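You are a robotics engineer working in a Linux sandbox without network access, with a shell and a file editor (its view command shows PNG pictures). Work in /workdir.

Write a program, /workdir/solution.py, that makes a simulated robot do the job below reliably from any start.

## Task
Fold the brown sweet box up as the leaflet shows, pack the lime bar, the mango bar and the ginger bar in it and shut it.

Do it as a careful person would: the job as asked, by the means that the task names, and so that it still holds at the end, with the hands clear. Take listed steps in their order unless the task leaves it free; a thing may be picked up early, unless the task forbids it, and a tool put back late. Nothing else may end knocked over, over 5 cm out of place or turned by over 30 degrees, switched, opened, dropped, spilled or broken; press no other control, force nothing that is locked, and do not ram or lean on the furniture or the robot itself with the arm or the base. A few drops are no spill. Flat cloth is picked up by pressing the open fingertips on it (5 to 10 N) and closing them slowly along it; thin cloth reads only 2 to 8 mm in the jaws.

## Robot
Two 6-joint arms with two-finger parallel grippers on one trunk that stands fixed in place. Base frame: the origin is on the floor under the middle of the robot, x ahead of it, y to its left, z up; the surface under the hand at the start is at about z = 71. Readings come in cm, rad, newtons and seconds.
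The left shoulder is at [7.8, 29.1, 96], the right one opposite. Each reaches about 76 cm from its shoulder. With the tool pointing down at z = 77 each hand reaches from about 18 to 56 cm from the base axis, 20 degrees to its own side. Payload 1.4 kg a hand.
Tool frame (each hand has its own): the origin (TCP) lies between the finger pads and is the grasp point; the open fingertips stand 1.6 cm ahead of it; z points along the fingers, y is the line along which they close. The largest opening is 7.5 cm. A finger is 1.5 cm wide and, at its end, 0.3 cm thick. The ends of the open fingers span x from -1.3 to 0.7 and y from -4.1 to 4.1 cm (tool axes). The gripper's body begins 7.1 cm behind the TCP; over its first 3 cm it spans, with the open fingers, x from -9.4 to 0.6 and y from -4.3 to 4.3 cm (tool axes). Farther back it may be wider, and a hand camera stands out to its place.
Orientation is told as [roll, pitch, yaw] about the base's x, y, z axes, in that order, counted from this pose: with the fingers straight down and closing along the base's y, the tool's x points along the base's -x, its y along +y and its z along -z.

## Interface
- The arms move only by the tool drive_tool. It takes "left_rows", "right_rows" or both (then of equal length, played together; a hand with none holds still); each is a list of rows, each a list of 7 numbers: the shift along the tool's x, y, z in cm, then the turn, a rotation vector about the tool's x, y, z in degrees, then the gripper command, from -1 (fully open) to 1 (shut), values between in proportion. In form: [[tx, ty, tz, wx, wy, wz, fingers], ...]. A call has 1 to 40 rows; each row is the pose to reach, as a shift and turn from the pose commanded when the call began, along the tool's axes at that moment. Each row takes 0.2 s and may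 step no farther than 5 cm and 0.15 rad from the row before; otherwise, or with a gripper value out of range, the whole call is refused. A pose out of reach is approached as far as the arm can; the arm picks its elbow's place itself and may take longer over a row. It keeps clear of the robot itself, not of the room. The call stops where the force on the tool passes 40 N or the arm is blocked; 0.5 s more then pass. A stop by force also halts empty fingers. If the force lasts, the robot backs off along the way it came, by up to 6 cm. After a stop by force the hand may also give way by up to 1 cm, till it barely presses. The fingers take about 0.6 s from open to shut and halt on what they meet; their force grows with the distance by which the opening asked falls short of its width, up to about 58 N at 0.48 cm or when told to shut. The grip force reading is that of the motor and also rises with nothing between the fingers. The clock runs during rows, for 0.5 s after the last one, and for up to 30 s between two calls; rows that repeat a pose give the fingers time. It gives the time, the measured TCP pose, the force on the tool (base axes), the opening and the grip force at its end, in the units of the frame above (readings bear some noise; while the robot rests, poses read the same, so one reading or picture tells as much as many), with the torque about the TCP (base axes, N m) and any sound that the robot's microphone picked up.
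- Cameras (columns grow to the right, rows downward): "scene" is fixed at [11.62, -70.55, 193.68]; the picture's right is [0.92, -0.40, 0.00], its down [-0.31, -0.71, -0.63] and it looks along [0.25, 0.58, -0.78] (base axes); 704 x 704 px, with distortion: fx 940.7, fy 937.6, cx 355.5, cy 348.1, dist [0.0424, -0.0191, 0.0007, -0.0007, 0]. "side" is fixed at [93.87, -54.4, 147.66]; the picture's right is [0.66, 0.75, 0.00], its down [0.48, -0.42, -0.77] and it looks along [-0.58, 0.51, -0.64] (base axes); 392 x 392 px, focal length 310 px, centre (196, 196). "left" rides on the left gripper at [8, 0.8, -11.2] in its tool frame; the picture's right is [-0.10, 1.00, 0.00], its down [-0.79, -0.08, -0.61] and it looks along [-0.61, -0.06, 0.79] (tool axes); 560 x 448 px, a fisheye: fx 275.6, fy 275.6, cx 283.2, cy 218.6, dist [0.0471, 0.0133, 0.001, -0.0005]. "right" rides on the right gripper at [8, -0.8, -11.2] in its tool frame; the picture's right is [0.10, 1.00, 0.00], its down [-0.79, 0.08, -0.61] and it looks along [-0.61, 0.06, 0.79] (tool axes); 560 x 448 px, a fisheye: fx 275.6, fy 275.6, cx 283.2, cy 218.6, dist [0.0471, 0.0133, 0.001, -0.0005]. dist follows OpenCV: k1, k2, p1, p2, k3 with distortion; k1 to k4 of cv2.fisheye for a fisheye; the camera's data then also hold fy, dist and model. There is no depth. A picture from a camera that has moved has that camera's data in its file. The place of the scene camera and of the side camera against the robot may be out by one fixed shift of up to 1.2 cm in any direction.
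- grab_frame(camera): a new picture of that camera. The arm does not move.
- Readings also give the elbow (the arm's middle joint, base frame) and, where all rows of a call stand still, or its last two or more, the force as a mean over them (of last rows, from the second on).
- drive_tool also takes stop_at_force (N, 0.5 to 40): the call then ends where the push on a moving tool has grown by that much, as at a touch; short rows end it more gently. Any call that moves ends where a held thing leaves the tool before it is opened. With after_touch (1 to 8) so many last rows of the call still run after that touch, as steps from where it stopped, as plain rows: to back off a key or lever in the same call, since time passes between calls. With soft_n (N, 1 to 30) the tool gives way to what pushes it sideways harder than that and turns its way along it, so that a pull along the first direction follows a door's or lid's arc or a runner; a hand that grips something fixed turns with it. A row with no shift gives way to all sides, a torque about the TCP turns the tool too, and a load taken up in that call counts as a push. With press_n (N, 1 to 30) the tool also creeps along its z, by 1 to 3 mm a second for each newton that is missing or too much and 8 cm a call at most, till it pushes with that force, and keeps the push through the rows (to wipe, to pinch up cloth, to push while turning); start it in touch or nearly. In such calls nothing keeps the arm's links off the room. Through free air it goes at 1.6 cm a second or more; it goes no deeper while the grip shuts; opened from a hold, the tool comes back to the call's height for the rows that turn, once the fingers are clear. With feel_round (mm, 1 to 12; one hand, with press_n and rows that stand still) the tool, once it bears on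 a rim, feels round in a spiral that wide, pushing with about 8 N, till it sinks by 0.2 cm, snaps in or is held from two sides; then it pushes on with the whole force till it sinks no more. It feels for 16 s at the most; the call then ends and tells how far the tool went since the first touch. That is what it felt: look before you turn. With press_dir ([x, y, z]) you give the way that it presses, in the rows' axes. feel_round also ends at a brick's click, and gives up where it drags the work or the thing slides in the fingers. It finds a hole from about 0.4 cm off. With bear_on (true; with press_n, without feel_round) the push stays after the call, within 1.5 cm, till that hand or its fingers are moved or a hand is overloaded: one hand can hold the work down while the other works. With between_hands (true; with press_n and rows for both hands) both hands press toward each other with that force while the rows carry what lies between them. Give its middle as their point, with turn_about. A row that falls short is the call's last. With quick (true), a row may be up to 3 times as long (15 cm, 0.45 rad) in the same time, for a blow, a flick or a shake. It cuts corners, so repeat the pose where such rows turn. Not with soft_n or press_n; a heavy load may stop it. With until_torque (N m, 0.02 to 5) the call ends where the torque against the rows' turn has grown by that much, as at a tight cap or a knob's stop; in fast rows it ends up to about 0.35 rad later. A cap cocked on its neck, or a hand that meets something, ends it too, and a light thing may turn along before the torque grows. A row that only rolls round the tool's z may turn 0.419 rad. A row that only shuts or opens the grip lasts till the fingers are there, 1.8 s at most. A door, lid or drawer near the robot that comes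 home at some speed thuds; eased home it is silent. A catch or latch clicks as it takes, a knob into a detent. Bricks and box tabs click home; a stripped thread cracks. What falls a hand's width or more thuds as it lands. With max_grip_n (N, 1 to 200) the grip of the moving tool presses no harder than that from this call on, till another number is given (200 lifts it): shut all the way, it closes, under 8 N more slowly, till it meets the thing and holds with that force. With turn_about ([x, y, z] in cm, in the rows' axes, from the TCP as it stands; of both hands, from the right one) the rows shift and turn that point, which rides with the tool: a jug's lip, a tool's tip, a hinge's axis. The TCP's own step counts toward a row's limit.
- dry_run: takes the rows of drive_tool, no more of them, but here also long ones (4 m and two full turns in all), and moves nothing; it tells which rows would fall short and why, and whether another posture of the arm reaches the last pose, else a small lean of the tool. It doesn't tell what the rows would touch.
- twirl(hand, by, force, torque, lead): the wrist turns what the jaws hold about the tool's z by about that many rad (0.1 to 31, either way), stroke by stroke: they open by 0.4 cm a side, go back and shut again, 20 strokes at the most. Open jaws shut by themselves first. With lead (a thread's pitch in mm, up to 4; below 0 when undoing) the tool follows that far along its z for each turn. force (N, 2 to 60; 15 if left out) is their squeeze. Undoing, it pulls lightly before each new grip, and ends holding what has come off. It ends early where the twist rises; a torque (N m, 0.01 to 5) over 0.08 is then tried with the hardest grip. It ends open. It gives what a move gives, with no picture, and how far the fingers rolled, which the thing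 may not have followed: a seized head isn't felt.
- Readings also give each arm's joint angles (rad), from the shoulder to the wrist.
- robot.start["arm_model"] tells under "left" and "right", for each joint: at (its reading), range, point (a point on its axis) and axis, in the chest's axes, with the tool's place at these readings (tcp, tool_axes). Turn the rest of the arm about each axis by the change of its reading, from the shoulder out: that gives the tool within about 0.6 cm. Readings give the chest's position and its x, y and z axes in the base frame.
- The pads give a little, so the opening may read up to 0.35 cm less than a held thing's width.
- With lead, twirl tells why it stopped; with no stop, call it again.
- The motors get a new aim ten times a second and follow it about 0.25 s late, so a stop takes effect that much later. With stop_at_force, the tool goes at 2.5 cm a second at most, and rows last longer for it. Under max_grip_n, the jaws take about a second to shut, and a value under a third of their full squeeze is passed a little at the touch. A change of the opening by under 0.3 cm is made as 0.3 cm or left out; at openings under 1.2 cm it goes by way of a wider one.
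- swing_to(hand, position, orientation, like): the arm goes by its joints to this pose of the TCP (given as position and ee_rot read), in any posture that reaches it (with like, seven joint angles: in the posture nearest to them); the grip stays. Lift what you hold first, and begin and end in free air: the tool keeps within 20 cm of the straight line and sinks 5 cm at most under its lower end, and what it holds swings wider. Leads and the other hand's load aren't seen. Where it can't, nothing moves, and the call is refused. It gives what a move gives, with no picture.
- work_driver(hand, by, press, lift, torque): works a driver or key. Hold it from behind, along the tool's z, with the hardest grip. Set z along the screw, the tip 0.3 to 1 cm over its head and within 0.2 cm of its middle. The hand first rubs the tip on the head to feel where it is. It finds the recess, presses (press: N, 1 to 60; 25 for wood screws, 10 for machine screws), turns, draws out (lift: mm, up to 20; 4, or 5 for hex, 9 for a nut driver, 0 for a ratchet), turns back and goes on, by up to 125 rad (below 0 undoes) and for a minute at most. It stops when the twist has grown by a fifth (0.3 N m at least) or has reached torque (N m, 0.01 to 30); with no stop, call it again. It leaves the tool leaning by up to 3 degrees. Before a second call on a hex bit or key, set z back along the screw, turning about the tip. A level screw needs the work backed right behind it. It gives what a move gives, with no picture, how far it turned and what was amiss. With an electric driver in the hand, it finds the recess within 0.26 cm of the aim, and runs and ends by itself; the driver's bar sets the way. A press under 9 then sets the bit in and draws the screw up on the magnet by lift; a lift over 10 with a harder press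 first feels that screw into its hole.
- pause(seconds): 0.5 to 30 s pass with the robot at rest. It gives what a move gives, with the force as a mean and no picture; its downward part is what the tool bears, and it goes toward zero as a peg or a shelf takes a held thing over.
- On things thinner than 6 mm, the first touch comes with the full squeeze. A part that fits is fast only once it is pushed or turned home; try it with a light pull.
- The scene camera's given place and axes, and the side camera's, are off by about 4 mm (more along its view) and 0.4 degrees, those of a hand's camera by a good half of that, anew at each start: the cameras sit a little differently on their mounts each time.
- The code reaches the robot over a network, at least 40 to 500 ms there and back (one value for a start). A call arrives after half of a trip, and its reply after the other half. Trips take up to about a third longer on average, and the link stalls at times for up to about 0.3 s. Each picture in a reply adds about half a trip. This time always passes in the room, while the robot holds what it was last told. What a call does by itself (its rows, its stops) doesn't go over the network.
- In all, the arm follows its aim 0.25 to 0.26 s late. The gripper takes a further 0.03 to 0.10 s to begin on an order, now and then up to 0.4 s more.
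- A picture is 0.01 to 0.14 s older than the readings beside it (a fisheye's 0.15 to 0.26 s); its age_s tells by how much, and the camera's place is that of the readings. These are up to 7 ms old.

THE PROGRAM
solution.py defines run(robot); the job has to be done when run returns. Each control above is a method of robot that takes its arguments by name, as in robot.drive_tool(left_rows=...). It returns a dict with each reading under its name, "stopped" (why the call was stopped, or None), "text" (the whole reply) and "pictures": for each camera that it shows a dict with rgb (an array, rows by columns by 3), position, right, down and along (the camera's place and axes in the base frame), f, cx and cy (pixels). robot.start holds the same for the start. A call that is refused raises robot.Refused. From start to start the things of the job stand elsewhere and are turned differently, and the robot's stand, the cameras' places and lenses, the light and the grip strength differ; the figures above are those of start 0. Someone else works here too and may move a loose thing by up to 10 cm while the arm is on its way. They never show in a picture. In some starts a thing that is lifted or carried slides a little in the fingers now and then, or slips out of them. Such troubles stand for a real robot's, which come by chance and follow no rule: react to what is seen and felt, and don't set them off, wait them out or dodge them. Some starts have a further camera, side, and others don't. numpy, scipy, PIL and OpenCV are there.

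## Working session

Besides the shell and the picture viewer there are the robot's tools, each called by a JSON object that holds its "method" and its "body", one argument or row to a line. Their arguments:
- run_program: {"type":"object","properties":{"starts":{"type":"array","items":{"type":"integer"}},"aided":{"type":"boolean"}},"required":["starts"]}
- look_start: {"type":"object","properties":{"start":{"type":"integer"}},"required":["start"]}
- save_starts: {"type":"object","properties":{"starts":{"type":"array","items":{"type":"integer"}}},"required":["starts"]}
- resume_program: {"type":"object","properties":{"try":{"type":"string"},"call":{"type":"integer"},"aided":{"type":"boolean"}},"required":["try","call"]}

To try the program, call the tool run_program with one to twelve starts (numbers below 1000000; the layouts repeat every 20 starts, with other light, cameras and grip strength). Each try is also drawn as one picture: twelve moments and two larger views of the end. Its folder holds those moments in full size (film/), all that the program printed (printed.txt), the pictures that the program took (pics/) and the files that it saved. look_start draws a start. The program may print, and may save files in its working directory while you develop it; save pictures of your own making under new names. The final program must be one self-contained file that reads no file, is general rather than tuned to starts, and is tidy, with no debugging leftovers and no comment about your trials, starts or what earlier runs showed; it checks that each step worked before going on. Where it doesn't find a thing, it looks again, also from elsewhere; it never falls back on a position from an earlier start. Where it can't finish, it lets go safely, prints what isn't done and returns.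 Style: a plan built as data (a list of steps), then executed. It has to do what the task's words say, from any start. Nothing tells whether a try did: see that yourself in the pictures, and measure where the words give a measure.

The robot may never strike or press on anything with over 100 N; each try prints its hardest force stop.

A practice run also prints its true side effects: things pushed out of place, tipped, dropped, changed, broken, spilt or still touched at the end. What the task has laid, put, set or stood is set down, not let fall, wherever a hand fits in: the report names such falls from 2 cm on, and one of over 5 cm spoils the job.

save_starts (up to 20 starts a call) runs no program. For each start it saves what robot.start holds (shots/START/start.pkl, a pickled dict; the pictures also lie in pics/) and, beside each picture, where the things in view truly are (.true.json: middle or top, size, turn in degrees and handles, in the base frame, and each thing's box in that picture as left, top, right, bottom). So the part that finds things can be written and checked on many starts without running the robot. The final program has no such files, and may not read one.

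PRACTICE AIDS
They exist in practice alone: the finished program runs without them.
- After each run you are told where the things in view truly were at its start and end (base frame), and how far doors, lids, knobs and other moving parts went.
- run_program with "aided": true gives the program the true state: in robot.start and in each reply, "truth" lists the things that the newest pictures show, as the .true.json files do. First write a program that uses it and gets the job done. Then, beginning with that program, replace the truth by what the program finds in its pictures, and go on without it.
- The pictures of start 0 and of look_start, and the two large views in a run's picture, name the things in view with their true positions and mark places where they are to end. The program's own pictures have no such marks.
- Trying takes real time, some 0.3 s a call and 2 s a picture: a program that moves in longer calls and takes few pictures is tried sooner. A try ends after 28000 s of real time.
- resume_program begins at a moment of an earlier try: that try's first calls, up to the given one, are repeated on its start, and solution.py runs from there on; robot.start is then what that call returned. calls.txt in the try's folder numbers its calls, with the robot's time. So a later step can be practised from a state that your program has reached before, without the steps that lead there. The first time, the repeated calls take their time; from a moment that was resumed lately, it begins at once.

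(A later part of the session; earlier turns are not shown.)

```bash
cd /workdir && cat src/d_fit.py src/e_world.py
```

```text
# ---------------------------------------------------------------- fitting the box to a picture

class View:
    """A picture of a hand camera. Points are given in the camera's axes."""

    def __init__(self, picture, covers=()):
        self.picture = picture
        self.rgb = cv2.GaussianBlur(picture['rgb'].astype(np.float32), (0, 0), 0.7)
        red, green, blue = cv2.split(cv2.GaussianBlur(self.rgb, (0, 0), 0.8) + 3)
        warm, yellow = np.log(red / green), np.log(green / blue)
        card = (warm > 0.02) & (warm < 0.42) & (yellow > 0.17) & (yellow > 0.95 * warm)
        level = np.percentile(red[card], 70) if card.sum() > 2000 else 150
        blocked = (red < 0.42 * level) & (yellow + warm < 0.4) | (red < 0.2 * level)
        self.card = (card & (red > 0.2 * level)).astype(np.float32)
        self.open = np.ones_like(red)
        for points in covers:
            ahead = points[unit(points)[:, 2] > 0.15]
            if len(ahead) > 2:
                cv2.fillConvexPoly(self.open, cv2.convexHull(self.project(ahead).astype(np.int32)), 0)
        self.free = self.open * ~blocked
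        self.tan, self.hue = ((self.rgb[..., 1] - k * self.rgb[..., 2]).clip(0) + 0.07 * level for k in (0.55, 0.88))
        self.chroma = ((green + 3) ** 2 / (red + 3) / (blue + 3)) ** 1.2

    def project(self, points):
        p, k = self.picture, self.picture['dist']
        radius = np.hypot(points[..., 0], points[..., 1]) + 1e-9
        angle = np.arctan2(radius, points[..., 2]).clip(0, 1.45)
        a2 = angle * angle
        scale = angle * (1 + a2 * (k[0] + a2 * (k[1] + a2 * (k[2] + a2 * k[3])))) / radius
        return points[..., :2] * scale[..., None] * (p['f'], p.get('fy', p['f'])) + (p['cx'], p['cy'])

    def rays(self, pixels):
        p, k = self.picture, self.picture['dist']
        flat = (pixels - (p['cx'], p['cy'])) / (p['f'], p.get('fy', p['f']))
        angles = np.linspace(0, 1.45, 100)
        angle = np.interp(np.linalg.norm(flat, axis=1), angles * np.polyval([*k[3::-1], 1], angles ** 2), angles)
        return np.column_stack([unit(flat) * np.sin(angle)[:, None], np.cos(angle)])

    @staticmethod
    def read(image, pixels):
        flat = pixels.reshape(len(pixels), -1, 2).astype(np.float32)
        return cv2.remap(image, flat, None, cv2.INTER_LINEAR).reshape(pixels.shape[:-1])


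class Edges:
    """The edges of the box that a view should show.

    Faces that look up are bright and upright ones mostly dark, which tells the sense of most steps across them.
    """

    def __init__(self, view, R0, t0, angles, panels=None):
        B = BLANK
        R, t = B.fold(R0, t0, angles)
        side = -np.sign(np.einsum('ki,ki->k', R[:, :, 2], t))
        faces = R[:, :, 2] * side[:, None]
        light = (faces @ R0[:, 2]).clip(0, 1)
        pick = np.arange(len(B.owner)) if panels is None else np.flatnonzero(panels[B.owner])
        owner, crease, parent = B.owner[pick], B.crease[pick], B.parent[B.owner[pick]]
        middle = np.einsum('nij,nj->ni', R[owner], B.points[pick]) + t[owner]
        out, face = np.einsum('nij,nj->ni', R[owner], B.normals[pick]), faces[owner]
        along = cross(out, face)
        aside = unit(cross(middle, along))
        aside *= np.sign((aside * (out - 0.05 * face)).sum(1))[:, None]
        face_seen, cut_seen = (aside * out).sum(1), -(aside * face).sum(1) * ~crease
        fold = crease & (side[parent] == side[owner])
        corner = (face + faces[parent]) / (1 + (face * faces[parent]).sum(1)).clip(0.5)[:, None]
        near = middle + HALF_CARD * np.where(fold[:, None], corner, np.where(crease[:, None], aside, face))
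        far = np.where(crease[:, None], near, middle - HALF_CARD * face)
        ahead, met = (part.reshape(3, -1) for part in B.depth(
            R, t, np.vstack([near - 0.1 * aside, near + 0.4 * aside, far + 0.15 * aside]), np.tile(owner, 3)))
        own, rim, behind = light[owner], 0.75 * (out @ R0[:, 2]).clip(0, 1), np.where(np.isinf(ahead), 0.2, light[met])
        cut, alone = cut_seen > 0.25, np.isinf(ahead[1]) & (np.isinf(ahead[2]) | ~crease)
        first = (ahead[0] < 0.3) & (face_seen > 0.08) & ((ahead[1] < 0.3) | fold & (met[1] == parent))
        first &= cut | alone | (np.abs(own - behind[1]) > 0.45) & np.isfinite(ahead[1]) & (fold | (ahead[0] < 0))
        second = (cut_seen > 0.4) & (ahead[2] < -0.3) & (np.isfinite(ahead[2]) | (own < 0.45))
        points = np.vstack([near, far])
        pixels = view.project(points)
        shown = np.r_[first, second] & (np.abs(pixels - (280, 224)) < (274, 218)).all(1) & (unit(points)[:, 2] > 0.5)
        keep, step = np.flatnonzero(shown) % len(pick), np.r_[own - np.where(cut, rim, behind[1]), rim - behind[2]][shown]
        self.outline = np.r_[alone & ((own >= 0.45) | (cut_seen <= 0.4)), np.isinf(ahead[2])][shown]
        self.sure = self.outline | np.r_[~cut, np.zeros(len(pick), bool)][shown]
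        self.signed, self.edge = np.abs(step) > 0.25, np.r_[B.edge[pick], 200 + B.edge[pick]][shown]
        self.points, self.pixels, self.owner = points[shown], pixels[shown], owner[keep]
        self.aside = aside[keep] * np.where(self.outline | (step > -0.25), 1, -1)[:, None]
        self.signed &= ~self.outline | (step > 0)
        self.along = (view.project(self.points + 0.02 * along[keep]) - self.pixels) / 0.02
        self.normal = unit(self.along[:, ::-1] * (1, -1))
        scale = ((view.project(self.points + 0.02 * self.aside) - self.pixels) * self.normal).sum(1) / 0.02
        self.normal *= np.sign(scale)[:, None]
        self.scale = np.abs(scale)
        self.weight = np.minimum(1, np.linalg.norm(self.along, axis=1) / 8)
        self.view, self.R, self.t = view, R, t

    def jacobian(self):
        """Pixels across each edge for a shift and a turn of the box, in its axes, and for each crease."""
        B, R, t = BLANK, self.R, self.t
        force = self.aside * self.scale[:, None]
        axes = np.einsum('kij,kj->ki', R, B.axis)[1:]
        pivots = (np.einsum('kij,kj->ki', R, B.pivot) + t)[1:]
        moment = cross(self.points, force)
        creases = (moment @ axes.T - force @ cross(axes, pivots).T) * B.below[1:, self.owner].T
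        return np.hstack([force @ R[0], cross(self.points - t[0], force) @ R[0], creases])

    def search(self, image, reach, count=4):
        """The strongest steps across each edge: their offsets and strengths, and whether the edge is in sight."""
        view, offsets = self.view, np.arange(-2 * reach - 6, 2 * reach + 11) / 2
        line = self.pixels[:, None] + offsets[:, None] * self.normal[:, None]
        tan = sum(view.read(image, line + k * self.along[:, None]) for k in (-0.2, -0.1, 0, 0.1, 0.2))
        card, free = view.read(view.card, line), view.read(view.free, line)
        inner, outer = tan[:, 3:-11], tan[:, 7:-7]
        rise = np.where(self.signed[:, None] | (image is not view.tan), inner - outer, np.abs(inner - outer))
        step = rise / (inner + outer + 1e-3)
        before, here, after = rise[:, :-2], rise[:, 1:-1], rise[:, 2:]
        strength = ((step[:, 1:-1] - 0.025) / 0.09).clip(0, 1.3) * (here >= before) * (here > after)
        strength *= card[:, 1:-15] * np.maximum(free[:, 15:-1], free[:, 12:-4])
        place = offsets[6:-10] + 0.25 * (before - after) / np.minimum(before - 2 * here + after, -1e-6)
        best = np.argsort(-strength * (1 - 0.3 * np.abs(offsets[6:-10]) / reach), 1)[:, :count]
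        middle = 2 * reach + 6
        in_sight = free[:, middle - 5] * np.maximum(free[:, middle + 9], free[:, middle + 6]) > 0.5
        strength = np.take_along_axis(strength, best, 1)
        return np.take_along_axis(place, best, 1) * (strength > 0), strength, in_sight

    def support(self, width=1.3):
        """How well the picture bears out each edge, from 0 to 1, and whether it is in sight."""
        if len(self.pixels) == 0:
            return np.zeros(0), np.zeros(0, bool)
        support = 0
        for image in (self.view.tan, self.view.hue, self.view.chroma):
            place, strength, in_sight = self.search(image, 4, 2)
            support = np.maximum(support, (strength.clip(0, 1) * np.exp(-0.5 * (place / width) ** 2)).max(1))
        return support, in_sight

    def score(self, width=1.3):
        if len(self.pixels) == 0:
            return 0.0
        support, in_sight = self.support(width)
        card_beyond = self.view.read(self.view.card, self.pixels + 5 * self.normal)
        merit = np.where(self.outline, support - 0.35 - 0.5 * card_beyond, 0.6 * (support - 0.25))
        return float((self.weight * in_sight * merit).sum())


class Fit:
    """The box in a view. Its unknowns are a shift, a turn and the creases' angles, counted from a first guess."""

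    def __init__(self, view, R0, t0, angles, spread):
        self.view, self.R0, self.t0, self.angles0 = view, R0, t0, angles
        self.spread, self.prior = spread, np.linalg.inv(spread)
        self.x = np.zeros(len(spread))
        self.information = np.zeros_like(spread)

    def state(self, x=None):
        x = self.x if x is None else x
        return self.R0 @ exp_rot(x[3:6]), self.t0 + self.R0 @ x[:3], self.angles0 + np.r_[0, np.degrees(x[6:])]

    def edges(self, x=None, panels=None):
        return Edges(self.view, *self.state(x), panels)

    def refine(self, spread, panels=None, tries=1):
        """Pulls the edges onto the steps that lie within the given spread, from several beginnings."""
        edges = self.edges(panels=panels)
        if len(edges.pixels) < 10:
            return
        J = edges.jacobian()
        wide = np.sqrt(np.einsum('ni,ij,nj->n', J, spread, J))
        reach = int(np.clip(2.5 * np.percentile(wide, 85), 4, 40))
        by_light, by_colour = edges.search(self.view.tan, reach), edges.search(self.view.chroma, reach, 2)
        place = np.hstack([by_light[0], by_colour[0]])
        strength = np.hstack([by_light[1], 0.5 * by_colour[1] * edges.outline[:, None]])
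        share = edges.weight / (1 + np.bincount(edges.edge)[edges.edge] / 5)
        noise = 0.25 + 0.015 * edges.scale
        d = np.random.default_rng(0).standard_normal((tries, len(spread))) @ np.linalg.cholesky(spread).T
        d[0] = 0
        first = np.clip(np.median(wide) / (2 if tries > 1 else 1), 1.5, 7)
        for width in np.r_[np.geomspace(first, 1.0, 7), 0.8]:
            miss = place - (d @ J.T)[..., None]
            liking = strength * np.exp(-0.5 * (miss / width) ** 2)
            miss = np.take_along_axis(miss, liking.argmax(2)[..., None], 2)[..., 0]
            liking = liking.max(2).clip(0, 1)
            w = liking * share / (noise ** 2 + (width - 0.8) ** 2)
            information = (J.T * w[:, None]) @ J
            pull = (w * miss) @ J - (self.x + d) @ self.prior
            d += np.linalg.solve(information + self.prior, pull[..., None])[..., 0]
        cost = np.einsum('mi,ij,mj->m', self.x + d, self.prior, self.x + d)
        best = np.argmax(liking @ edges.weight - 0.5 * cost)
        self.x, self.information = self.x + d[best], information[best]

    def left_over(self):
        return np.linalg.inv(self.information + self.prior)

    def swing(self, panel):
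        """Tries all likely angles of one crease. Tells whether one of them stands out."""
        k = 5 + panel
        sigma, angles = np.sqrt(self.spread[k, k]), np.radians(np.arange(-9, 180, 1.5) - self.angles0[panel])
        angles, expected = angles[np.abs(angles) < 4 * sigma], self.edges(panels=BLANK.below[panel])
        if expected.weight @ expected.support()[1] < 3:
            return False
        merits = np.array([self.edges(np.r_[self.x[:k], angle, self.x[k + 1:]], BLANK.below[panel]).score(1.8)
                           for angle in angles]) - 0.4 * (angles / sigma) ** 2
        best = np.argmax(merits)
        clear = merits[best] > merits[np.abs(angles - angles[best]) > 0.14].max(initial=0) + 1.5
        self.x[k] = angles[best] if clear else 0
        return clear

    def places(self):
        """The likeliest places of the box on the table, far round the first guess."""
        edges = self.edges()
        R, t, angles = self.state()
        flat_R, flat_t = BLANK.fold(np.eye(3), np.zeros(3), angles)
        pick = np.flatnonzero(~BLANK.crease | (angles[BLANK.owner] > 30))[::3]
        owner = BLANK.owner[pick]
        points = np.einsum('nij,nj->ni', flat_R[owner], BLANK.points[pick]) + flat_t[owner]
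        along = np.einsum('nij,nj->ni', flat_R[owner], cross(EZ, BLANK.normals[pick]))
        shifts = np.array([(x, y, 0) for x in np.arange(-14, 14.1) for y in np.arange(-14, 14.1)])
        tan, found = cv2.GaussianBlur(self.view.tan * (0.7 + 0.3 * self.view.card), (0, 0), 1.5), []
        for yaw in np.arange(-44, 45, 4.0):
            Q = R @ turn(EZ, yaw)
            aside = unit(cross(points @ Q.T + t, along @ Q.T))
            aside *= np.sign((aside * (np.einsum('nij,nj->ni', flat_R[owner], BLANK.normals[pick]) @ Q.T)).sum(1))[:, None]
            outline = np.isinf(BLANK.depth(Q @ flat_R, flat_t @ Q.T + t, points @ Q.T + t + 0.8 * aside, -1)[0])
            where = (points @ Q.T)[outline] + (t + shifts @ R.T)[:, None]
            inner, outer = (self.view.project(where + k * aside[outline]) for k in (-0.8, 0.8))
            a, b = self.view.read(tan, inner), self.view.read(tan, outer)
            step = np.tanh(8 * (a - b) / (a + b + 1e-3))
            in_sight = self.view.read(self.view.free, inner) * self.view.read(self.view.free, outer)
            score = (in_sight * (np.minimum(step, self.view.read(self.view.card, inner)) - 0.3)).sum(1)
            found += [(score[i], np.r_[shifts[i], 0, 0, np.radians(yaw)]) for i in np.argsort(-score)[:3]]
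        best = []
        for _, x in sorted(found, key=lambda item: -item[0]):
            if len(best) < 4 and all(np.abs((x - y) * (1, 1, 1, 1, 1, 16)).max() > 1.5 for y in best):
                best.append(x)
        return best

    def solve(self):
        """Fits the panels that are well known first, then finds the others. Gives the share of the outline seen."""
        loose = [i for i in range(1, len(BLANK.names)) if self.spread[5 + i, 5 + i] > np.radians(4) ** 2]
        firm = ~BLANK.below[loose].any(0)
        self.refine(self.spread, firm, tries=40)
        if loose:
            self.refine(4 * self.left_over(), firm)
        found = {panel: self.swing(panel) for panel in loose + (loose if len(loose) > 1 else [])}
        known = ~BLANK.below[[panel for panel in loose if not found[panel]]].any(0)
        near = self.left_over() * 4
        near = np.linalg.inv(np.linalg.inv(near) + np.diag([0] * 6 + [np.radians(2.5) ** -2] * (len(near) - 6)))
        self.refine(near, known, tries=12)
        self.refine(self.left_over(), known)
        edges = self.edges(panels=known)
        support, in_sight = edges.support()
        weight = edges.weight * in_sight * np.where(edges.outline, 1, edges.sure * (0.25 + 0.5 * support))
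        self.seen, self.share = weight.sum(), (weight * support).sum() / (weight.sum() + 5)
        self.merit = (weight * (support - 0.4)).sum()
        return self


# ---------------------------------------------------------------- what is known of the box and the arms

class World:
    """A Kalman filter over the box's place (x, y, z, yaw), its creases and the errors of both arms."""

    CREASES = slice(4, 18)
    ERRORS = {'left': slice(18, 37), 'right': slice(37, 56)}

    def __init__(self, arms):
        self.arms = arms
        self.x = np.r_[46, 14, 72.5, 0, np.zeros(14), arms['left'].errors, arms['right'].errors]
        self.P = np.diag(np.r_[10, 10, 1, 0.5, [0.004] * 14, Arm.SPREAD, Arm.SPREAD] ** 2)
        self.placed, self.locked = False, np.zeros(14, bool)

    @property
    def origin(self):
        return self.x[:3]

    @property
    def yaw(self):
        return np.degrees(self.x[3])

    @property
    def axes(self):
        return turn(EZ, self.yaw)

    def at(self, x, y, z):
        return self.origin + self.axes @ (x, y, z)

    def local(self, point):
        return (point - self.origin) @ self.axes

    def angle(self, panel):
        return np.degrees(self.x[3 + BLANK.index[panel]])

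    def doubt(self, panel):
        k = 3 + BLANK.index[panel]
        return np.degrees(np.sqrt(self.P[k, k]))

    def beyond(self, panel, angle):
        """Whether a crease is known to stand at an angle at least."""
        return self.angle(panel) >= angle and self.doubt(panel) < 6

    def panels(self, changed=()):
        angles = np.r_[0, np.degrees(self.x[self.CREASES])]
        for panel, angle in dict(changed).items():
            angles[BLANK.index[panel]] = angle
        return BLANK.fold(self.axes, self.origin, angles)

    def spot(self, panel, out, along=0.0, changed=()):
        """A point in a panel, counted from the middle of its crease, with the way out there and the inner normal."""
        i = BLANK.index[panel]
        R, t = (part[i] for part in self.panels(changed))
        return R @ (BLANK.pivot[i] + out * BLANK.out[i] + along * BLANK.axis[i]) + t, R @ BLANK.out[i], R[:, 2]

    def rims(self, without=()):
        """Points on the edges of the panels that stand up from the table."""
        R, t = self.panels()
        points = np.einsum('nij,nj->ni', R[BLANK.owner], BLANK.points) + t[BLANK.owner]
        return points[(points[:, 2] > self.origin[2] + 1) & ~np.isin(BLANK.owner, [BLANK.index[name] for name in without])]

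    def top(self):
        """The height of the box's highest corner."""
        return max((outline @ R.T + t)[:, 2].max() for outline, R, t in zip(BLANK.outline, *self.panels()))

    def reset(self, k, value, spread):
        self.x[k] = value
        self.P[k, :] = self.P[:, k] = 0
        self.P[k, k] = spread ** 2

    def expect(self, panel, angle, spread):
        self.reset(3 + BLANK.index[panel], np.radians(angle), np.radians(spread))

    def lock(self, panel, angle):
        self.expect(panel, angle, 0.7)
        self.locked[BLANK.index[panel] - 1] = True

    def stir(self, shift=0.3, yaw=1.5, creases=1.0):
        """Allows for what a touch may have done to the box."""
        folded = (np.abs(self.x[self.CREASES]) > 0.1) & ~self.locked
        spread = np.r_[shift, shift, 0.01, np.radians(yaw), np.radians(np.where(folded, creases, 0.1))]
        self.P[:18, :18] += np.diag(spread ** 2)

    def seen_from(self, hand, x):
        """The box's axes, origin and creases in the axes of a hand's camera."""
        R, t = self.arms[hand].camera(x[self.ERRORS[hand]])
        return R.T @ exp_rot(EZ * x[3]), R.T @ (x[:3] - t), np.r_[0, np.degrees(x[self.CREASES])]

    @staticmethod
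    def between(a, b):
        return np.r_[(b[1] - a[1]) @ a[0], log_rot(a[0].T @ b[0]), np.radians(b[2] - a[2])[1:]]

    def linear(self, hand, x):
        """What a camera should see, how that depends on the state, and what no state explains."""
        seen, H = self.seen_from(hand, x), np.zeros((20, len(x)))
        H[6:, self.CREASES] = np.eye(14)
        for k in np.r_[0:4, self.ERRORS[hand]]:
            H[:, k] = self.between(seen, self.seen_from(hand, x + 1e-5 * (np.arange(len(x)) == k))) / 1e-5
        tips = (np.array([0, 0, 14.0]) - seen[1]) @ seen[0]
        lever = np.eye(20)
        lever[:3, 3:6] = cross(tips, np.eye(3)).T
        noise = lever @ np.diag(np.r_[[0.06] * 3, [0.003] * 3, [0.008] * 14] ** 2) @ lever.T
        return seen, H, noise

    def fit(self, hand, view):
        """Finds the box in a view, near where it should be or else far round there."""
        seen, H, noise = self.linear(hand, self.x)
        best = Fit(view, *seen, H @ self.P @ H.T + 4 * noise).solve() if self.placed else None
        if best is not None and best.share > 0.72:
            return best, False
        P = self.P.copy()
        P[:4, :] = P[:, :4] = 0
        P[:4, :4] = np.diag(np.array([0.8, 0.8, 1.0 if not self.placed else 0.15, 0.05]) ** 2)
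        spread = H @ P @ H.T + 9 * noise
        guess = Fit(view, *seen, spread)
        fits = [Fit(view, *guess.state(np.r_[x, np.zeros(14)]), spread).solve() for x in guess.places()]
        found = max(fits, key=lambda fit: fit.merit)
        if best is None:
            return found, True
        apart = np.linalg.norm(self.between(best.state(), found.state())[:6] * (1, 1, 1, 10, 10, 10))
        return (found, True) if found.merit > best.merit + (4 if apart > 1 else 12) else (best, False)

    def view(self, hand, picture):
        R, t = self.arms[hand].camera(self.x[self.ERRORS[hand]])
        return View(picture, [(part - t) @ R for arm in self.arms.values() for part in arm.parts()])

    def update(self, hand, view):
        """Learns from a view. Tells whether the box was seen in it."""
        fit, moved = self.fit(hand, view)
        if fit.share < (0.62 if moved else 0.5) or fit.seen < (45 if moved else 25):
            return False
        if moved:
            for k, spread in ((0, 10), (1, 10), (3, 0.5)):
                self.reset(k, self.x[k], spread)
        x, prior = self.x.copy(), np.linalg.inv(self.P)
        for _ in range(4 if moved else 2):
            seen, H, noise = self.linear(hand, x)
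            information = np.linalg.solve(np.eye(20) + fit.information @ noise, fit.information)
            P = np.linalg.inv(prior + H.T @ information @ H)
            x = x + P @ (H.T @ information @ self.between(seen, fit.state()) + prior @ (self.x - x))
        self.x, self.P, self.placed = x, (P + P.T) / 2, True
        for name, arm in self.arms.items():
            arm.errors = x[self.ERRORS[name]].copy()
        return True
```

```bash
cd /workdir && cat src/f_rig.py src/h_pliers.py
```

```text
# ---------------------------------------------------------------- moving and looking

class Rig:
    """Moves the hands in true coordinates and keeps the filter up to date."""

    def __init__(self, robot):
        self.robot = robot
        self.arms = {hand: Arm(robot.start, hand) for hand in HANDS}
        self.world = World(self.arms)
        self.clicks, self.holds, self.view = 0, {}, None

    def take(self, reply):
        for arm in self.arms.values():
            arm.read(reply)
        return reply

    def wait(self, seconds):
        self.take(self.robot.pause(seconds=seconds))

    def picture(self, hand):
        return self.take(self.robot.grab_frame(camera=hand))['pictures'][hand]

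    def here(self, hand):
        arm = self.arms[hand]
        return Way(*arm.aimed()[1:], arm.gap)

    def track(self, arm, ways, speed, spin):
        """The joint commands, openings, expected readings and loads, row by row."""
        true, tip, R = arm.aimed()
        last, rows = (arm.aim + arm.load / STIFFNESS, arm.gap, arm.aim, arm.load), []
        for way in ways:
            count = int(np.linalg.norm(way.tip - tip) / 3) + 1 if way.straight else 1
            spun, gap, load = log_rot(way.R @ R.T), last[1], last[3]
            for s in np.arange(1, count + 1) / count:
                part = Way(tip + s * (way.tip - tip), exp_rot(s * spun) @ R, 0, way.force)
                part.at = part.tip + way.at - way.tip
                true, aim, wanted, miss = arm.plan(part, true if way.straight else arm.seed(way.tip))
                if miss > 0.5:
                    raise Failed(f'the {arm.name} hand cannot reach {np.round(part.tip)}')
                wanted = load + s * (wanted - load)
                goal = (aim + wanted / STIFFNESS, gap + s * (way.gap - gap), aim, wanted)
                rows += self.between(arm, last, goal, speed, spin)
                last = goal
            tip, R = way.tip, way.R
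        aim = arm.aim
        for k, row in enumerate(rows):
            arm.drag, aim = np.clip(arm.drag + (row[2] - aim) / np.radians(0.3), -1, 1), row[2]
            rows[k] = (row[0] + arm.drag * FRICTION - SAG, *row[1:])
        return rows

    @staticmethod
    def between(arm, a, b, speed, spin):
        poses = [arm.chain(a[0] + s * (b[0] - a[0]))[:2] for s in np.linspace(0, 1, 7)]
        steps = [max(np.linalg.norm(p[0] - o[0]) / speed, np.linalg.norm(log_rot(p[1] @ o[1].T)) / spin)
                 for o, p in zip(poses, poses[1:])]
        count = int(6 * max(steps)) + 1
        return [tuple(u + (v - u) * s for u, v in zip(a, b)) for s in np.arange(1, count + 1) / count]

    def send(self, arm, rows, options):
        tip0, R0 = arm.chain(arm.command)[:2]
        sent = []
        for command, gap, _, _ in rows:
            tip, R = arm.chain(command)[:2]
            shift = (tip - TIP * R[:, 2] - tip0 + TIP * R0[:, 2]) @ R0
            grip = np.clip(1 - 2 * gap / OPEN, -1, 1)
            sent.append([float(v) for v in (*shift, *np.degrees(log_rot(R0.T @ R)), grip)])
        reply = self.take(self.robot.drive_tool(**{arm.name + '_rows': sent}, **options))
        self.clicks += str(reply.get('heard', '')).count('click')
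        arm.command, arm.gap, arm.aim, arm.load = rows[-1]
        return reply

    def move(self, hand, ways, speed=3.0, spin=0.11, rest=1, hitches=3, **options):
        """Takes a hand along the ways, going on after so many stops at card leaving a pad. Tells whether it got through."""
        arm = self.arms[hand]
        rows = self.track(arm, ways, speed, spin)
        rows += rows[-1:] * rest
        while rows:
            reply = self.send(arm, rows[:40], options)
            if not reply['stopped'] and not any('out of reach' in key for key in reply):
                rows = rows[40:]
                continue
            self.recover(hand, reply)
            slip = re.search(r'row (\d+).*left the tool', reply['stopped'] or '')
            if not slip or hitches == 0:
                return False
            rows, hitches = rows[min(int(slip[1]), len(rows)) - 1:], hitches - 1
            rows[:1] = self.between(arm, (arm.command, arm.opening, arm.aim, arm.load), rows[0], 1.5, spin)
        return True

    def recover(self, hand, reply):
        """A stop takes the push off both hands. Puts it back on one that holds the box down."""
        other = OTHER[hand]
        self.arms[hand].anchor()
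        hold = self.holds.pop(other, None)
        if hold is None:
            self.arms[other].adrift = True
            return
        if np.linalg.norm(reply[other + '_wrist_force']) < 0.4 * np.linalg.norm(hold.force):
            self.arms[other].anchor()
            self.move(other, [hold.moved(force=(0, 0, 0)), hold], speed=1.0)
        self.holds[other] = hold

    def travel(self, hand, way, over=None):
        """Takes a hand to a pose over the top of the box, or else over a given height above the table."""
        arm, here = self.arms[hand], self.here(hand)
        clear = max(self.world.top(), self.world.origin[2] + 2.6) + 1.5 if over is None else self.world.origin[2] + over
        near = np.linalg.norm((way.tip - here.tip)[:2]) < 2 and np.linalg.norm(log_rot(way.R @ here.R.T)) < 0.2
        if near and not arm.adrift:
            self.move(hand, [way])
            return
        for height in clear + np.arange(0, 13, 3):
            up, above = (w.moved(EZ * max(0, height - w.tip[2]), force=(0, 0, 0)) for w in (here, way))
            a, b = arm.plan(up, arm.aimed()[0])[0], arm.plan(above, arm.seed(above.tip))[0]
            poses = [arm.chain(a + s * (b - a))[:2] for s in np.linspace(0, 1, 12)]
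            if min((HAND_POINTS @ R.T + tip)[:, 2].min() for tip, R in poses) + arm.errors[18] > clear - 1.2:
                break
        above.straight = False
        self.move(hand, [up, above, way], rest=1 + 2 * arm.adrift)
        for _ in range(3):
            if not arm.adrift and np.abs(arm.q - arm.aim).max() < 0.04:
                break
            arm.command, arm.aim, arm.adrift = arm.command + arm.q - arm.aim, arm.q.copy(), False
            self.move(hand, [way])

    def park(self, hand):
        """Takes a hand out of the other's way."""
        arm = self.arms[hand]
        azimuth = 25 * np.sign(arm.points[0, 1])
        tip = np.r_[arm.points[0, :2] + 24 * np.array([cos(azimuth), sin(azimuth)]), 96]
        self.travel(hand, Way(tip, leaning(azimuth, 0, 0), OPEN))

    def choose(self, hand, options, what, coming=None):
        """The best of several (ways to check, bonus, result) that the arm can reach, clear of the other's ways."""
        arm, now, balls = self.arms[hand], self.here(hand).R, self.arms[OTHER[hand]].room(coming)
        best = (-np.inf, None)
        for ways, bonus, result in sorted(options, key=lambda option: -option[1]):
            bonus -= 0.02 * np.linalg.norm(log_rot(ways[0].R @ now.T))
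            if 0.15 + bonus > best[0]:
                room = arm.margin(ways, balls)
                if room > 0.02 and min(room, 0.15) + bonus > best[0]:
                    best = (min(room, 0.15) + bonus, result)
        if best[1] is None:
            raise Failed(f'the {hand} hand cannot reach {what}')
        return best[1]

    def insist(self, hand, way, direction, most):
        """Pushes harder along a direction till the fingertips have got to their place. Gives the way with that push."""
        arm = self.arms[hand]
        for _ in range(3):
            short = (way.tip - arm.pose()[0]) @ direction
            J = direction @ arm.jacobian(arm.q)[:3]
            push = np.clip(way.force @ direction + short / (0.01 * J @ (J / STIFFNESS)), 0, most)
            if short < 0.12 or push < way.force @ direction + 0.2:
                break
            way = way.moved(force=way.force + (push - way.force @ direction) * direction)
            self.move(hand, [way], speed=0.5)
        return way

    def guide(self, hand, ways, most, more=(0, 0, 0), **options):
        """Takes a hand along the ways, adding the push that keeps the fingertips on them. Gives that push."""
        arm, more = self.arms[hand], np.array(more, float)
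        for way in ways:
            for _ in range(4):
                arrived = self.move(hand, [way.moved(force=way.force + more)], **options)
                miss, J = way.tip - arm.pose()[0], arm.jacobian(arm.q)[:3]
                if arrived:
                    before, more = more, more + np.linalg.solve(0.01 * J @ (J / STIFFNESS).T, miss)
                    more /= max(1, np.linalg.norm(more) / most)
                    if np.linalg.norm(miss) < 0.25 or np.linalg.norm(more - before) < 0.2:
                        break
            print('      force', (way.force + more) @ self.world.axes, 'miss', miss @ self.world.axes, end='')  # DEV
            peek(self, hand, 'front wall', 'wall top', 'inner wall', 'left side', 'right side')  # DEV
        return more

    def lift_off(self, hand, height=5.0):
        """Takes the push off a hand where it has got to, so that it drags nothing along, and draws it back."""
        here = Way(*self.arms[hand].pose(), self.arms[hand].gap)
        self.holds.pop(hand, None)
        self.move(hand, [here.moved(0.3 * EZ)], speed=1.5, rest=0)
        self.move(hand, [here.moved(0.3 * EZ - height * here.R[:, 2])], speed=2.0)

    def look(self, hand):
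        for _ in range(4):
            before = self.arms[hand].q
            self.wait(0.5)
            if np.abs(self.arms[hand].q - before).max() < 0.004:
                break
        self.view = self.world.view(hand, self.picture(hand))
        return self.world.update(hand, self.view)

    def measure(self, hand, panel, angle, spread):
        """Looks for a crease's angle near what is expected, and else at any angle."""
        for allowed in (spread, 40):
            self.world.expect(panel, angle, allowed)
            if self.look(hand) and self.world.doubt(panel) < 4:
                return
        self.world.expect(panel, angle, spread)

    def survey(self, hand):
        """Looks for the box from above, from one place after another."""
        arm = self.arms[hand]
        for x, y, height, roll in ((0, 3, 17, 0), (-4, -6, 20, 35), (-4, 10, 20, -35), (-8, 2, 24, 0)):
            middle = self.world.origin + (x, y, 0)
            azimuth = heading(middle - arm.points[0])
            reach = min(np.linalg.norm((middle - arm.points[0])[:2]) - 6, 44)
            tip = np.r_[arm.points[0, :2] + reach * np.array([cos(azimuth), sin(azimuth)]), middle[2] + height]
            tip[2] = max(tip[2], self.world.top() + 3)
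            views = [Way(tip, leaning(azimuth, tilt, roll), OPEN) for tilt in (0, 10, 20, 30)]
            self.travel(hand, self.choose(hand, [([way], -0.03 * k, way) for k, way in enumerate(views)], 'a view of the box'))
            if self.look(hand):
                return
        raise Failed('the box is not to be seen')

    def approach(self, hand, plan, done=lambda: False):
        """Goes to the first way of a plan and looks, till the plan stays the same. Gives it, or None if the job is done."""
        ways = plan()
        for _ in range(5):
            first = ways[0][0]
            self.travel(hand, first)
            if not self.look(hand):
                self.survey(hand)
                first = self.here(hand)
            if done():
                return None
            ways = plan()
            if np.linalg.norm(ways[0][0].tip - first.tip) < 2 and np.linalg.norm(log_rot(ways[0][0].R @ first.R.T)) < 0.15:
                return ways
        raise Failed('the box does not stay where it is seen')

    def achieve(self, hand, plan, act, done, what, tries=4):
        """Repeats an action, planned anew from a fresh look each time, till a look shows that it has worked."""
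        for _ in range(tries):
            ways = self.approach(hand, plan, done)
            if ways is None:
                return
            act(*ways)
            if self.look(hand) and done():
                return
        raise Failed(what)


# ---------------------------------------------------------------- folding a flap with one hand

CREASE_STIFFNESS = 0.066
PAD_STIFFNESS = 57


def springs_to(fold):
    """The angle at which a crease comes to rest after it was held at this one."""
    return max(0.0, 0.63 * fold - 7)


def fold_for(rest):
    return (rest + 7) / 0.63


class Pliers:
    """One fingertip pins the panel that lies on the table while the other finger folds its flap up and over.

    Points are (u, z) across the crease: u runs from the crease out along the flat flap.
    """

    STEEP = 38

    def __init__(self, world, panel, along, flip):
        i = BLANK.index[panel]
        self.length, self.width, span, middle = FLAPS[panel]
        self.panel, self.out, self.start = panel, world.axes @ BLANK.out[i], max(0.0, world.angle(panel))
        self.origin = world.at(*(BLANK.pivot[i] + (middle + along * span) * BLANK.axis[i]))
        self.flip, self.low = flip, self.start < self.STEEP
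        self.away = max(0, self.out @ unit((self.origin - world.arms['left'].points[0]) * (1, 1, 0)))
        self.edge = self.face(self.start, 1)[-1, 0]
        self.pin = np.array([-0.35 if self.low else -min(OPEN - 0.7 - self.edge, self.length + 0.5), HALF_CARD])
        self.level = np.degrees(np.interp(self.start, (3, 10), (-0.26, -0.15)) / (self.edge - self.pin[0]))

    def vector(self, u, z):
        return u * self.out + z * EZ

    def face(self, angle, side):
        """Points on the flap's outer (1) or inner (-1) face."""
        radius = np.linspace(0, self.length, 60)[:, None]
        return radius * (cos(angle), sin(angle)) + side * HALF_CARD * np.array([sin(angle), -cos(angle)])

    def resists(self, angle):
        """The force with which the edge springs back."""
        return CREASE_STIFFNESS * self.width * np.clip(angle - self.start, 0, 0.37 * angle + 7) / self.length

    def way(self, tilt, gap, press=0.0, inward=0.0, lift=0.0, slide=0.0, squeeze=0.0):
        closing = self.vector(cos(tilt), sin(tilt))
        inward -= self.away * np.clip(tilt / 20, 0, 1) * (inward + 0.15)
        pin = self.origin + self.vector(*(self.pin + (slide, lift + 0.15 * abs(sin(tilt)))))
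        R = frame(self.vector(sin(tilt), -cos(tilt)), self.flip * closing)
        return Way(pin + (0.15 + gap / 2) * closing, R, max(0.0, gap - squeeze), -press * self.vector(inward, 1), pin)

    def follow(self, arm):
        """Takes the pin to be where it has got to. Gives the tool's tilt."""
        tip, R = arm.pose()
        closing = self.flip * R[:, 1]
        shift = tip - (0.15 + arm.opening / 2) * closing - self.origin
        self.pin[0] = shift @ self.out
        self.origin = self.origin + (shift - self.pin[0] * self.out) * (1, 1, 0)
        return np.degrees(np.arcsin(closing[2]))

    def down(self):
        gap = min(self.edge - self.pin[0] + (0.7 if self.low else 0.9), OPEN)
        over = self.length * sin(min(self.start + 10, 90)) + 1.5
        ways = [self.way(self.level, gap, lift=lift) for lift in (over, 0.8, -0.3)]
        return ways + [self.way(self.level, gap, 12), self.way(self.level, gap, 25 if self.low else 18, 0.1)]

    def roll(self, arm, tilt, gap):
        """The flap's edge sticks to the pad and rises as the tool rolls."""
        return self.way(tilt, arm.opening, np.interp(tilt, (15, 33), (25, 21)), 0.2).moved(gap=gap)

    def upright(self, arm):
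        """The closing pad drives the flap upright."""
        gaps = np.linspace(min(self.edge - self.pin[0], arm.opening), 0.35, 8)
        return [self.way(self.level, gap, 20, 0.3, squeeze=0.4) for gap in gaps]

    def overfold(self, start, goal, most_tilt):
        """Drives a steep flap on and presses it down toward the pin."""
        ways = []
        for angle in np.linspace(start, goal, int(abs(goal - start) / 3) + 2):
            outer, inner = self.face(angle, 1) - self.pin, self.face(angle, -1) - self.pin
            tilt = min(max(self.level, 1.2 * (angle - max(self.start, 60))), heading(outer[34]), most_tilt)
            closing, up = (cos(tilt), sin(tilt)), (-sin(tilt), cos(tilt))
            if ways and (inner @ closing).min() < 0.25:
                break
            gap = (outer[34] @ closing if angle > 155 else (outer[outer @ up > -0.1] @ closing).max(initial=0)) - 0.15
            ways.append(self.way(tilt, gap, np.interp(angle, (70, 110), (17, 21)), 0.25))
        return ways

    def release(self, arm):
        tilt = self.follow(arm)
        if self.low:
            return [self.way(tilt, min(self.length + 1.6, OPEN), 12)]
        return [self.way(tilt, arm.opening + 0.6, 18), self.way(tilt / 2, OPEN, 14), self.way(0, OPEN, 10)]

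    def lookout(self):
        """A place from which the flap's edge is seen against the table."""
        return self.way(0, OPEN, lift=6.5, slide=-14 - self.pin[0])


def plan_pliers(rig, panel):
    """The pliers for the most effective stroke that the left arm can reach, and their greatest tilt."""
    world, options = rig.world, []
    rims = world.rims([name for name, below in zip(BLANK.names, BLANK.below[BLANK.index[panel]]) if below])
    for tilt in (40, 37, 34, 31, 28, 25, 22) if world.angle(panel) < Pliers.STEEP else (31, 27, 24, 20):
        for along in (0, -1, 1):
            for flip in (1, -1):
                pliers = Pliers(world, panel, along, flip)
                checks = [pliers.way(-2, 7, 23), pliers.way(tilt, 4.2, 21, 0.2) if pliers.low else pliers.way(tilt, 3, 19, 0.2)]
                if min(way.clearance(rims) for way in checks) > 0.3:
                    options.append((checks, 0.012 * tilt - 0.025 * abs(along), (pliers, tilt)))
    return rig.choose('left', options, 'the ' + panel)


def grip_edge(rig, pliers):
    """Closes on a low flap's edge, which slides the pin into the crease. Tells whether the edge resists."""
    arm = rig.arms['left']
    pliers.level -= np.clip(pliers.follow(arm) - pliers.level, -1.5, 1.5)
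    width, wanted = pliers.edge - 0.2, np.interp(pliers.start, (3, 13), (16, 22))
    for _ in range(4):
        if arm.gap < width + 0.1:
            rig.move('left', [pliers.roll(arm, pliers.level, width + 0.15)], rest=0)
        rig.move('left', [pliers.roll(arm, pliers.level, width - wanted / PAD_STIFFNESS)])
        pliers.follow(arm)
        tell(rig, 'left', pliers.panel, width)  # DEV
        if arm.grip > 0.72 * wanted:
            break
        if pliers.start > 18 and arm.grip < 6 and arm.opening < pliers.edge - 0.5:
            return False
        width = arm.gap + (arm.grip / PAD_STIFFNESS if arm.grip > 1 else -0.05)
    return True


def pry(rig, pliers, goal, most_tilt):
    """Raises a flap that is gripped by its edge while the grip lasts. Gives how far."""
    arm, risen = rig.arms['left'], 0
    most = min(goal - pliers.start, most_tilt - pliers.level)
    while risen < most and arm.grip * (0.4 + sin(pliers.start)) > pliers.resists(pliers.start + risen + 5):
        steps = np.linspace(risen, min(risen + 6, most), 5)[1:]
        if not rig.move('left', [pliers.roll(arm, pliers.level + step, arm.gap) for step in steps], rest=0):
            break
        risen = steps[-1]
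    return pliers.start + risen


def press_over(rig, pliers, goal, most_tilt):
    """Folds a steep flap over to the goal, minding where the pin has slid to. Gives how far."""
    reached = pliers.start
    for angle in (70, goal - 25, goal - 8, goal):
        if angle > reached:
            if not rig.move('left', pliers.overfold(reached, angle, most_tilt), speed=0.6, spin=0.055, rest=2):
                break
            tell(rig, 'left', pliers.panel, angle)  # DEV
            pliers.follow(rig.arms['left'])
            reached = angle
    return min(reached, 177)


def stroke(rig, pliers, goal, most_tilt):
    """Folds a flap as far toward the goal as one stroke can, holds it and lets it go. Gives about how far that was."""
    arm, down = rig.arms['left'], pliers.down()
    rig.move('left', down[:2], max_grip_n=35)
    if not rig.move('left', down[2:], speed=0.8):
        reached = pliers.start
    elif not pliers.low:
        reached = press_over(rig, pliers, goal, most_tilt)
    elif grip_edge(rig, pliers):
        reached = pry(rig, pliers, goal, most_tilt)
    else:
        rig.move('left', pliers.upright(arm), speed=0.6, rest=4)
        reached = np.degrees(np.arccos(min(arm.opening / pliers.length, 1)))
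    tell(rig, 'left', pliers.panel, reached)  # DEV
    rig.wait(4)
    rig.move('left', pliers.release(arm), speed=0.45)
    rig.lift_off('left', pliers.length + 1.5)
    return reached


def fold_flap(rig, panel, rest, most, place):
    """Folds a flap, stroke by stroke and by `most` at the most, till it stays at the angle `rest`."""
    world, goal = rig.world, min(fold_for(rest + 3), most)

    def done():
        return world.beyond(panel, rest - 2)

    for _ in range(12):
        place_box(rig, *place)
        if not rig.approach('left', lambda: [plan_pliers(rig, panel)[0].down()], done):
            return
        pliers, most_tilt = plan_pliers(rig, panel)
        reached = stroke(rig, pliers, goal, most_tilt)
        world.stir(0.5, 2)
        world.expect(panel, 90, 6)
        rig.travel('left', pliers.lookout())
        rig.measure('left', panel, max(pliers.start, springs_to(reached)), 6 if pliers.low else 10)
        if done():
            return
        if reached >= min(goal, 177):
            goal = min(goal + np.clip(goal - fold_for(world.angle(panel)), 0, 8), most + 8)
    raise Failed(f'the {panel} does not stay folded')
```

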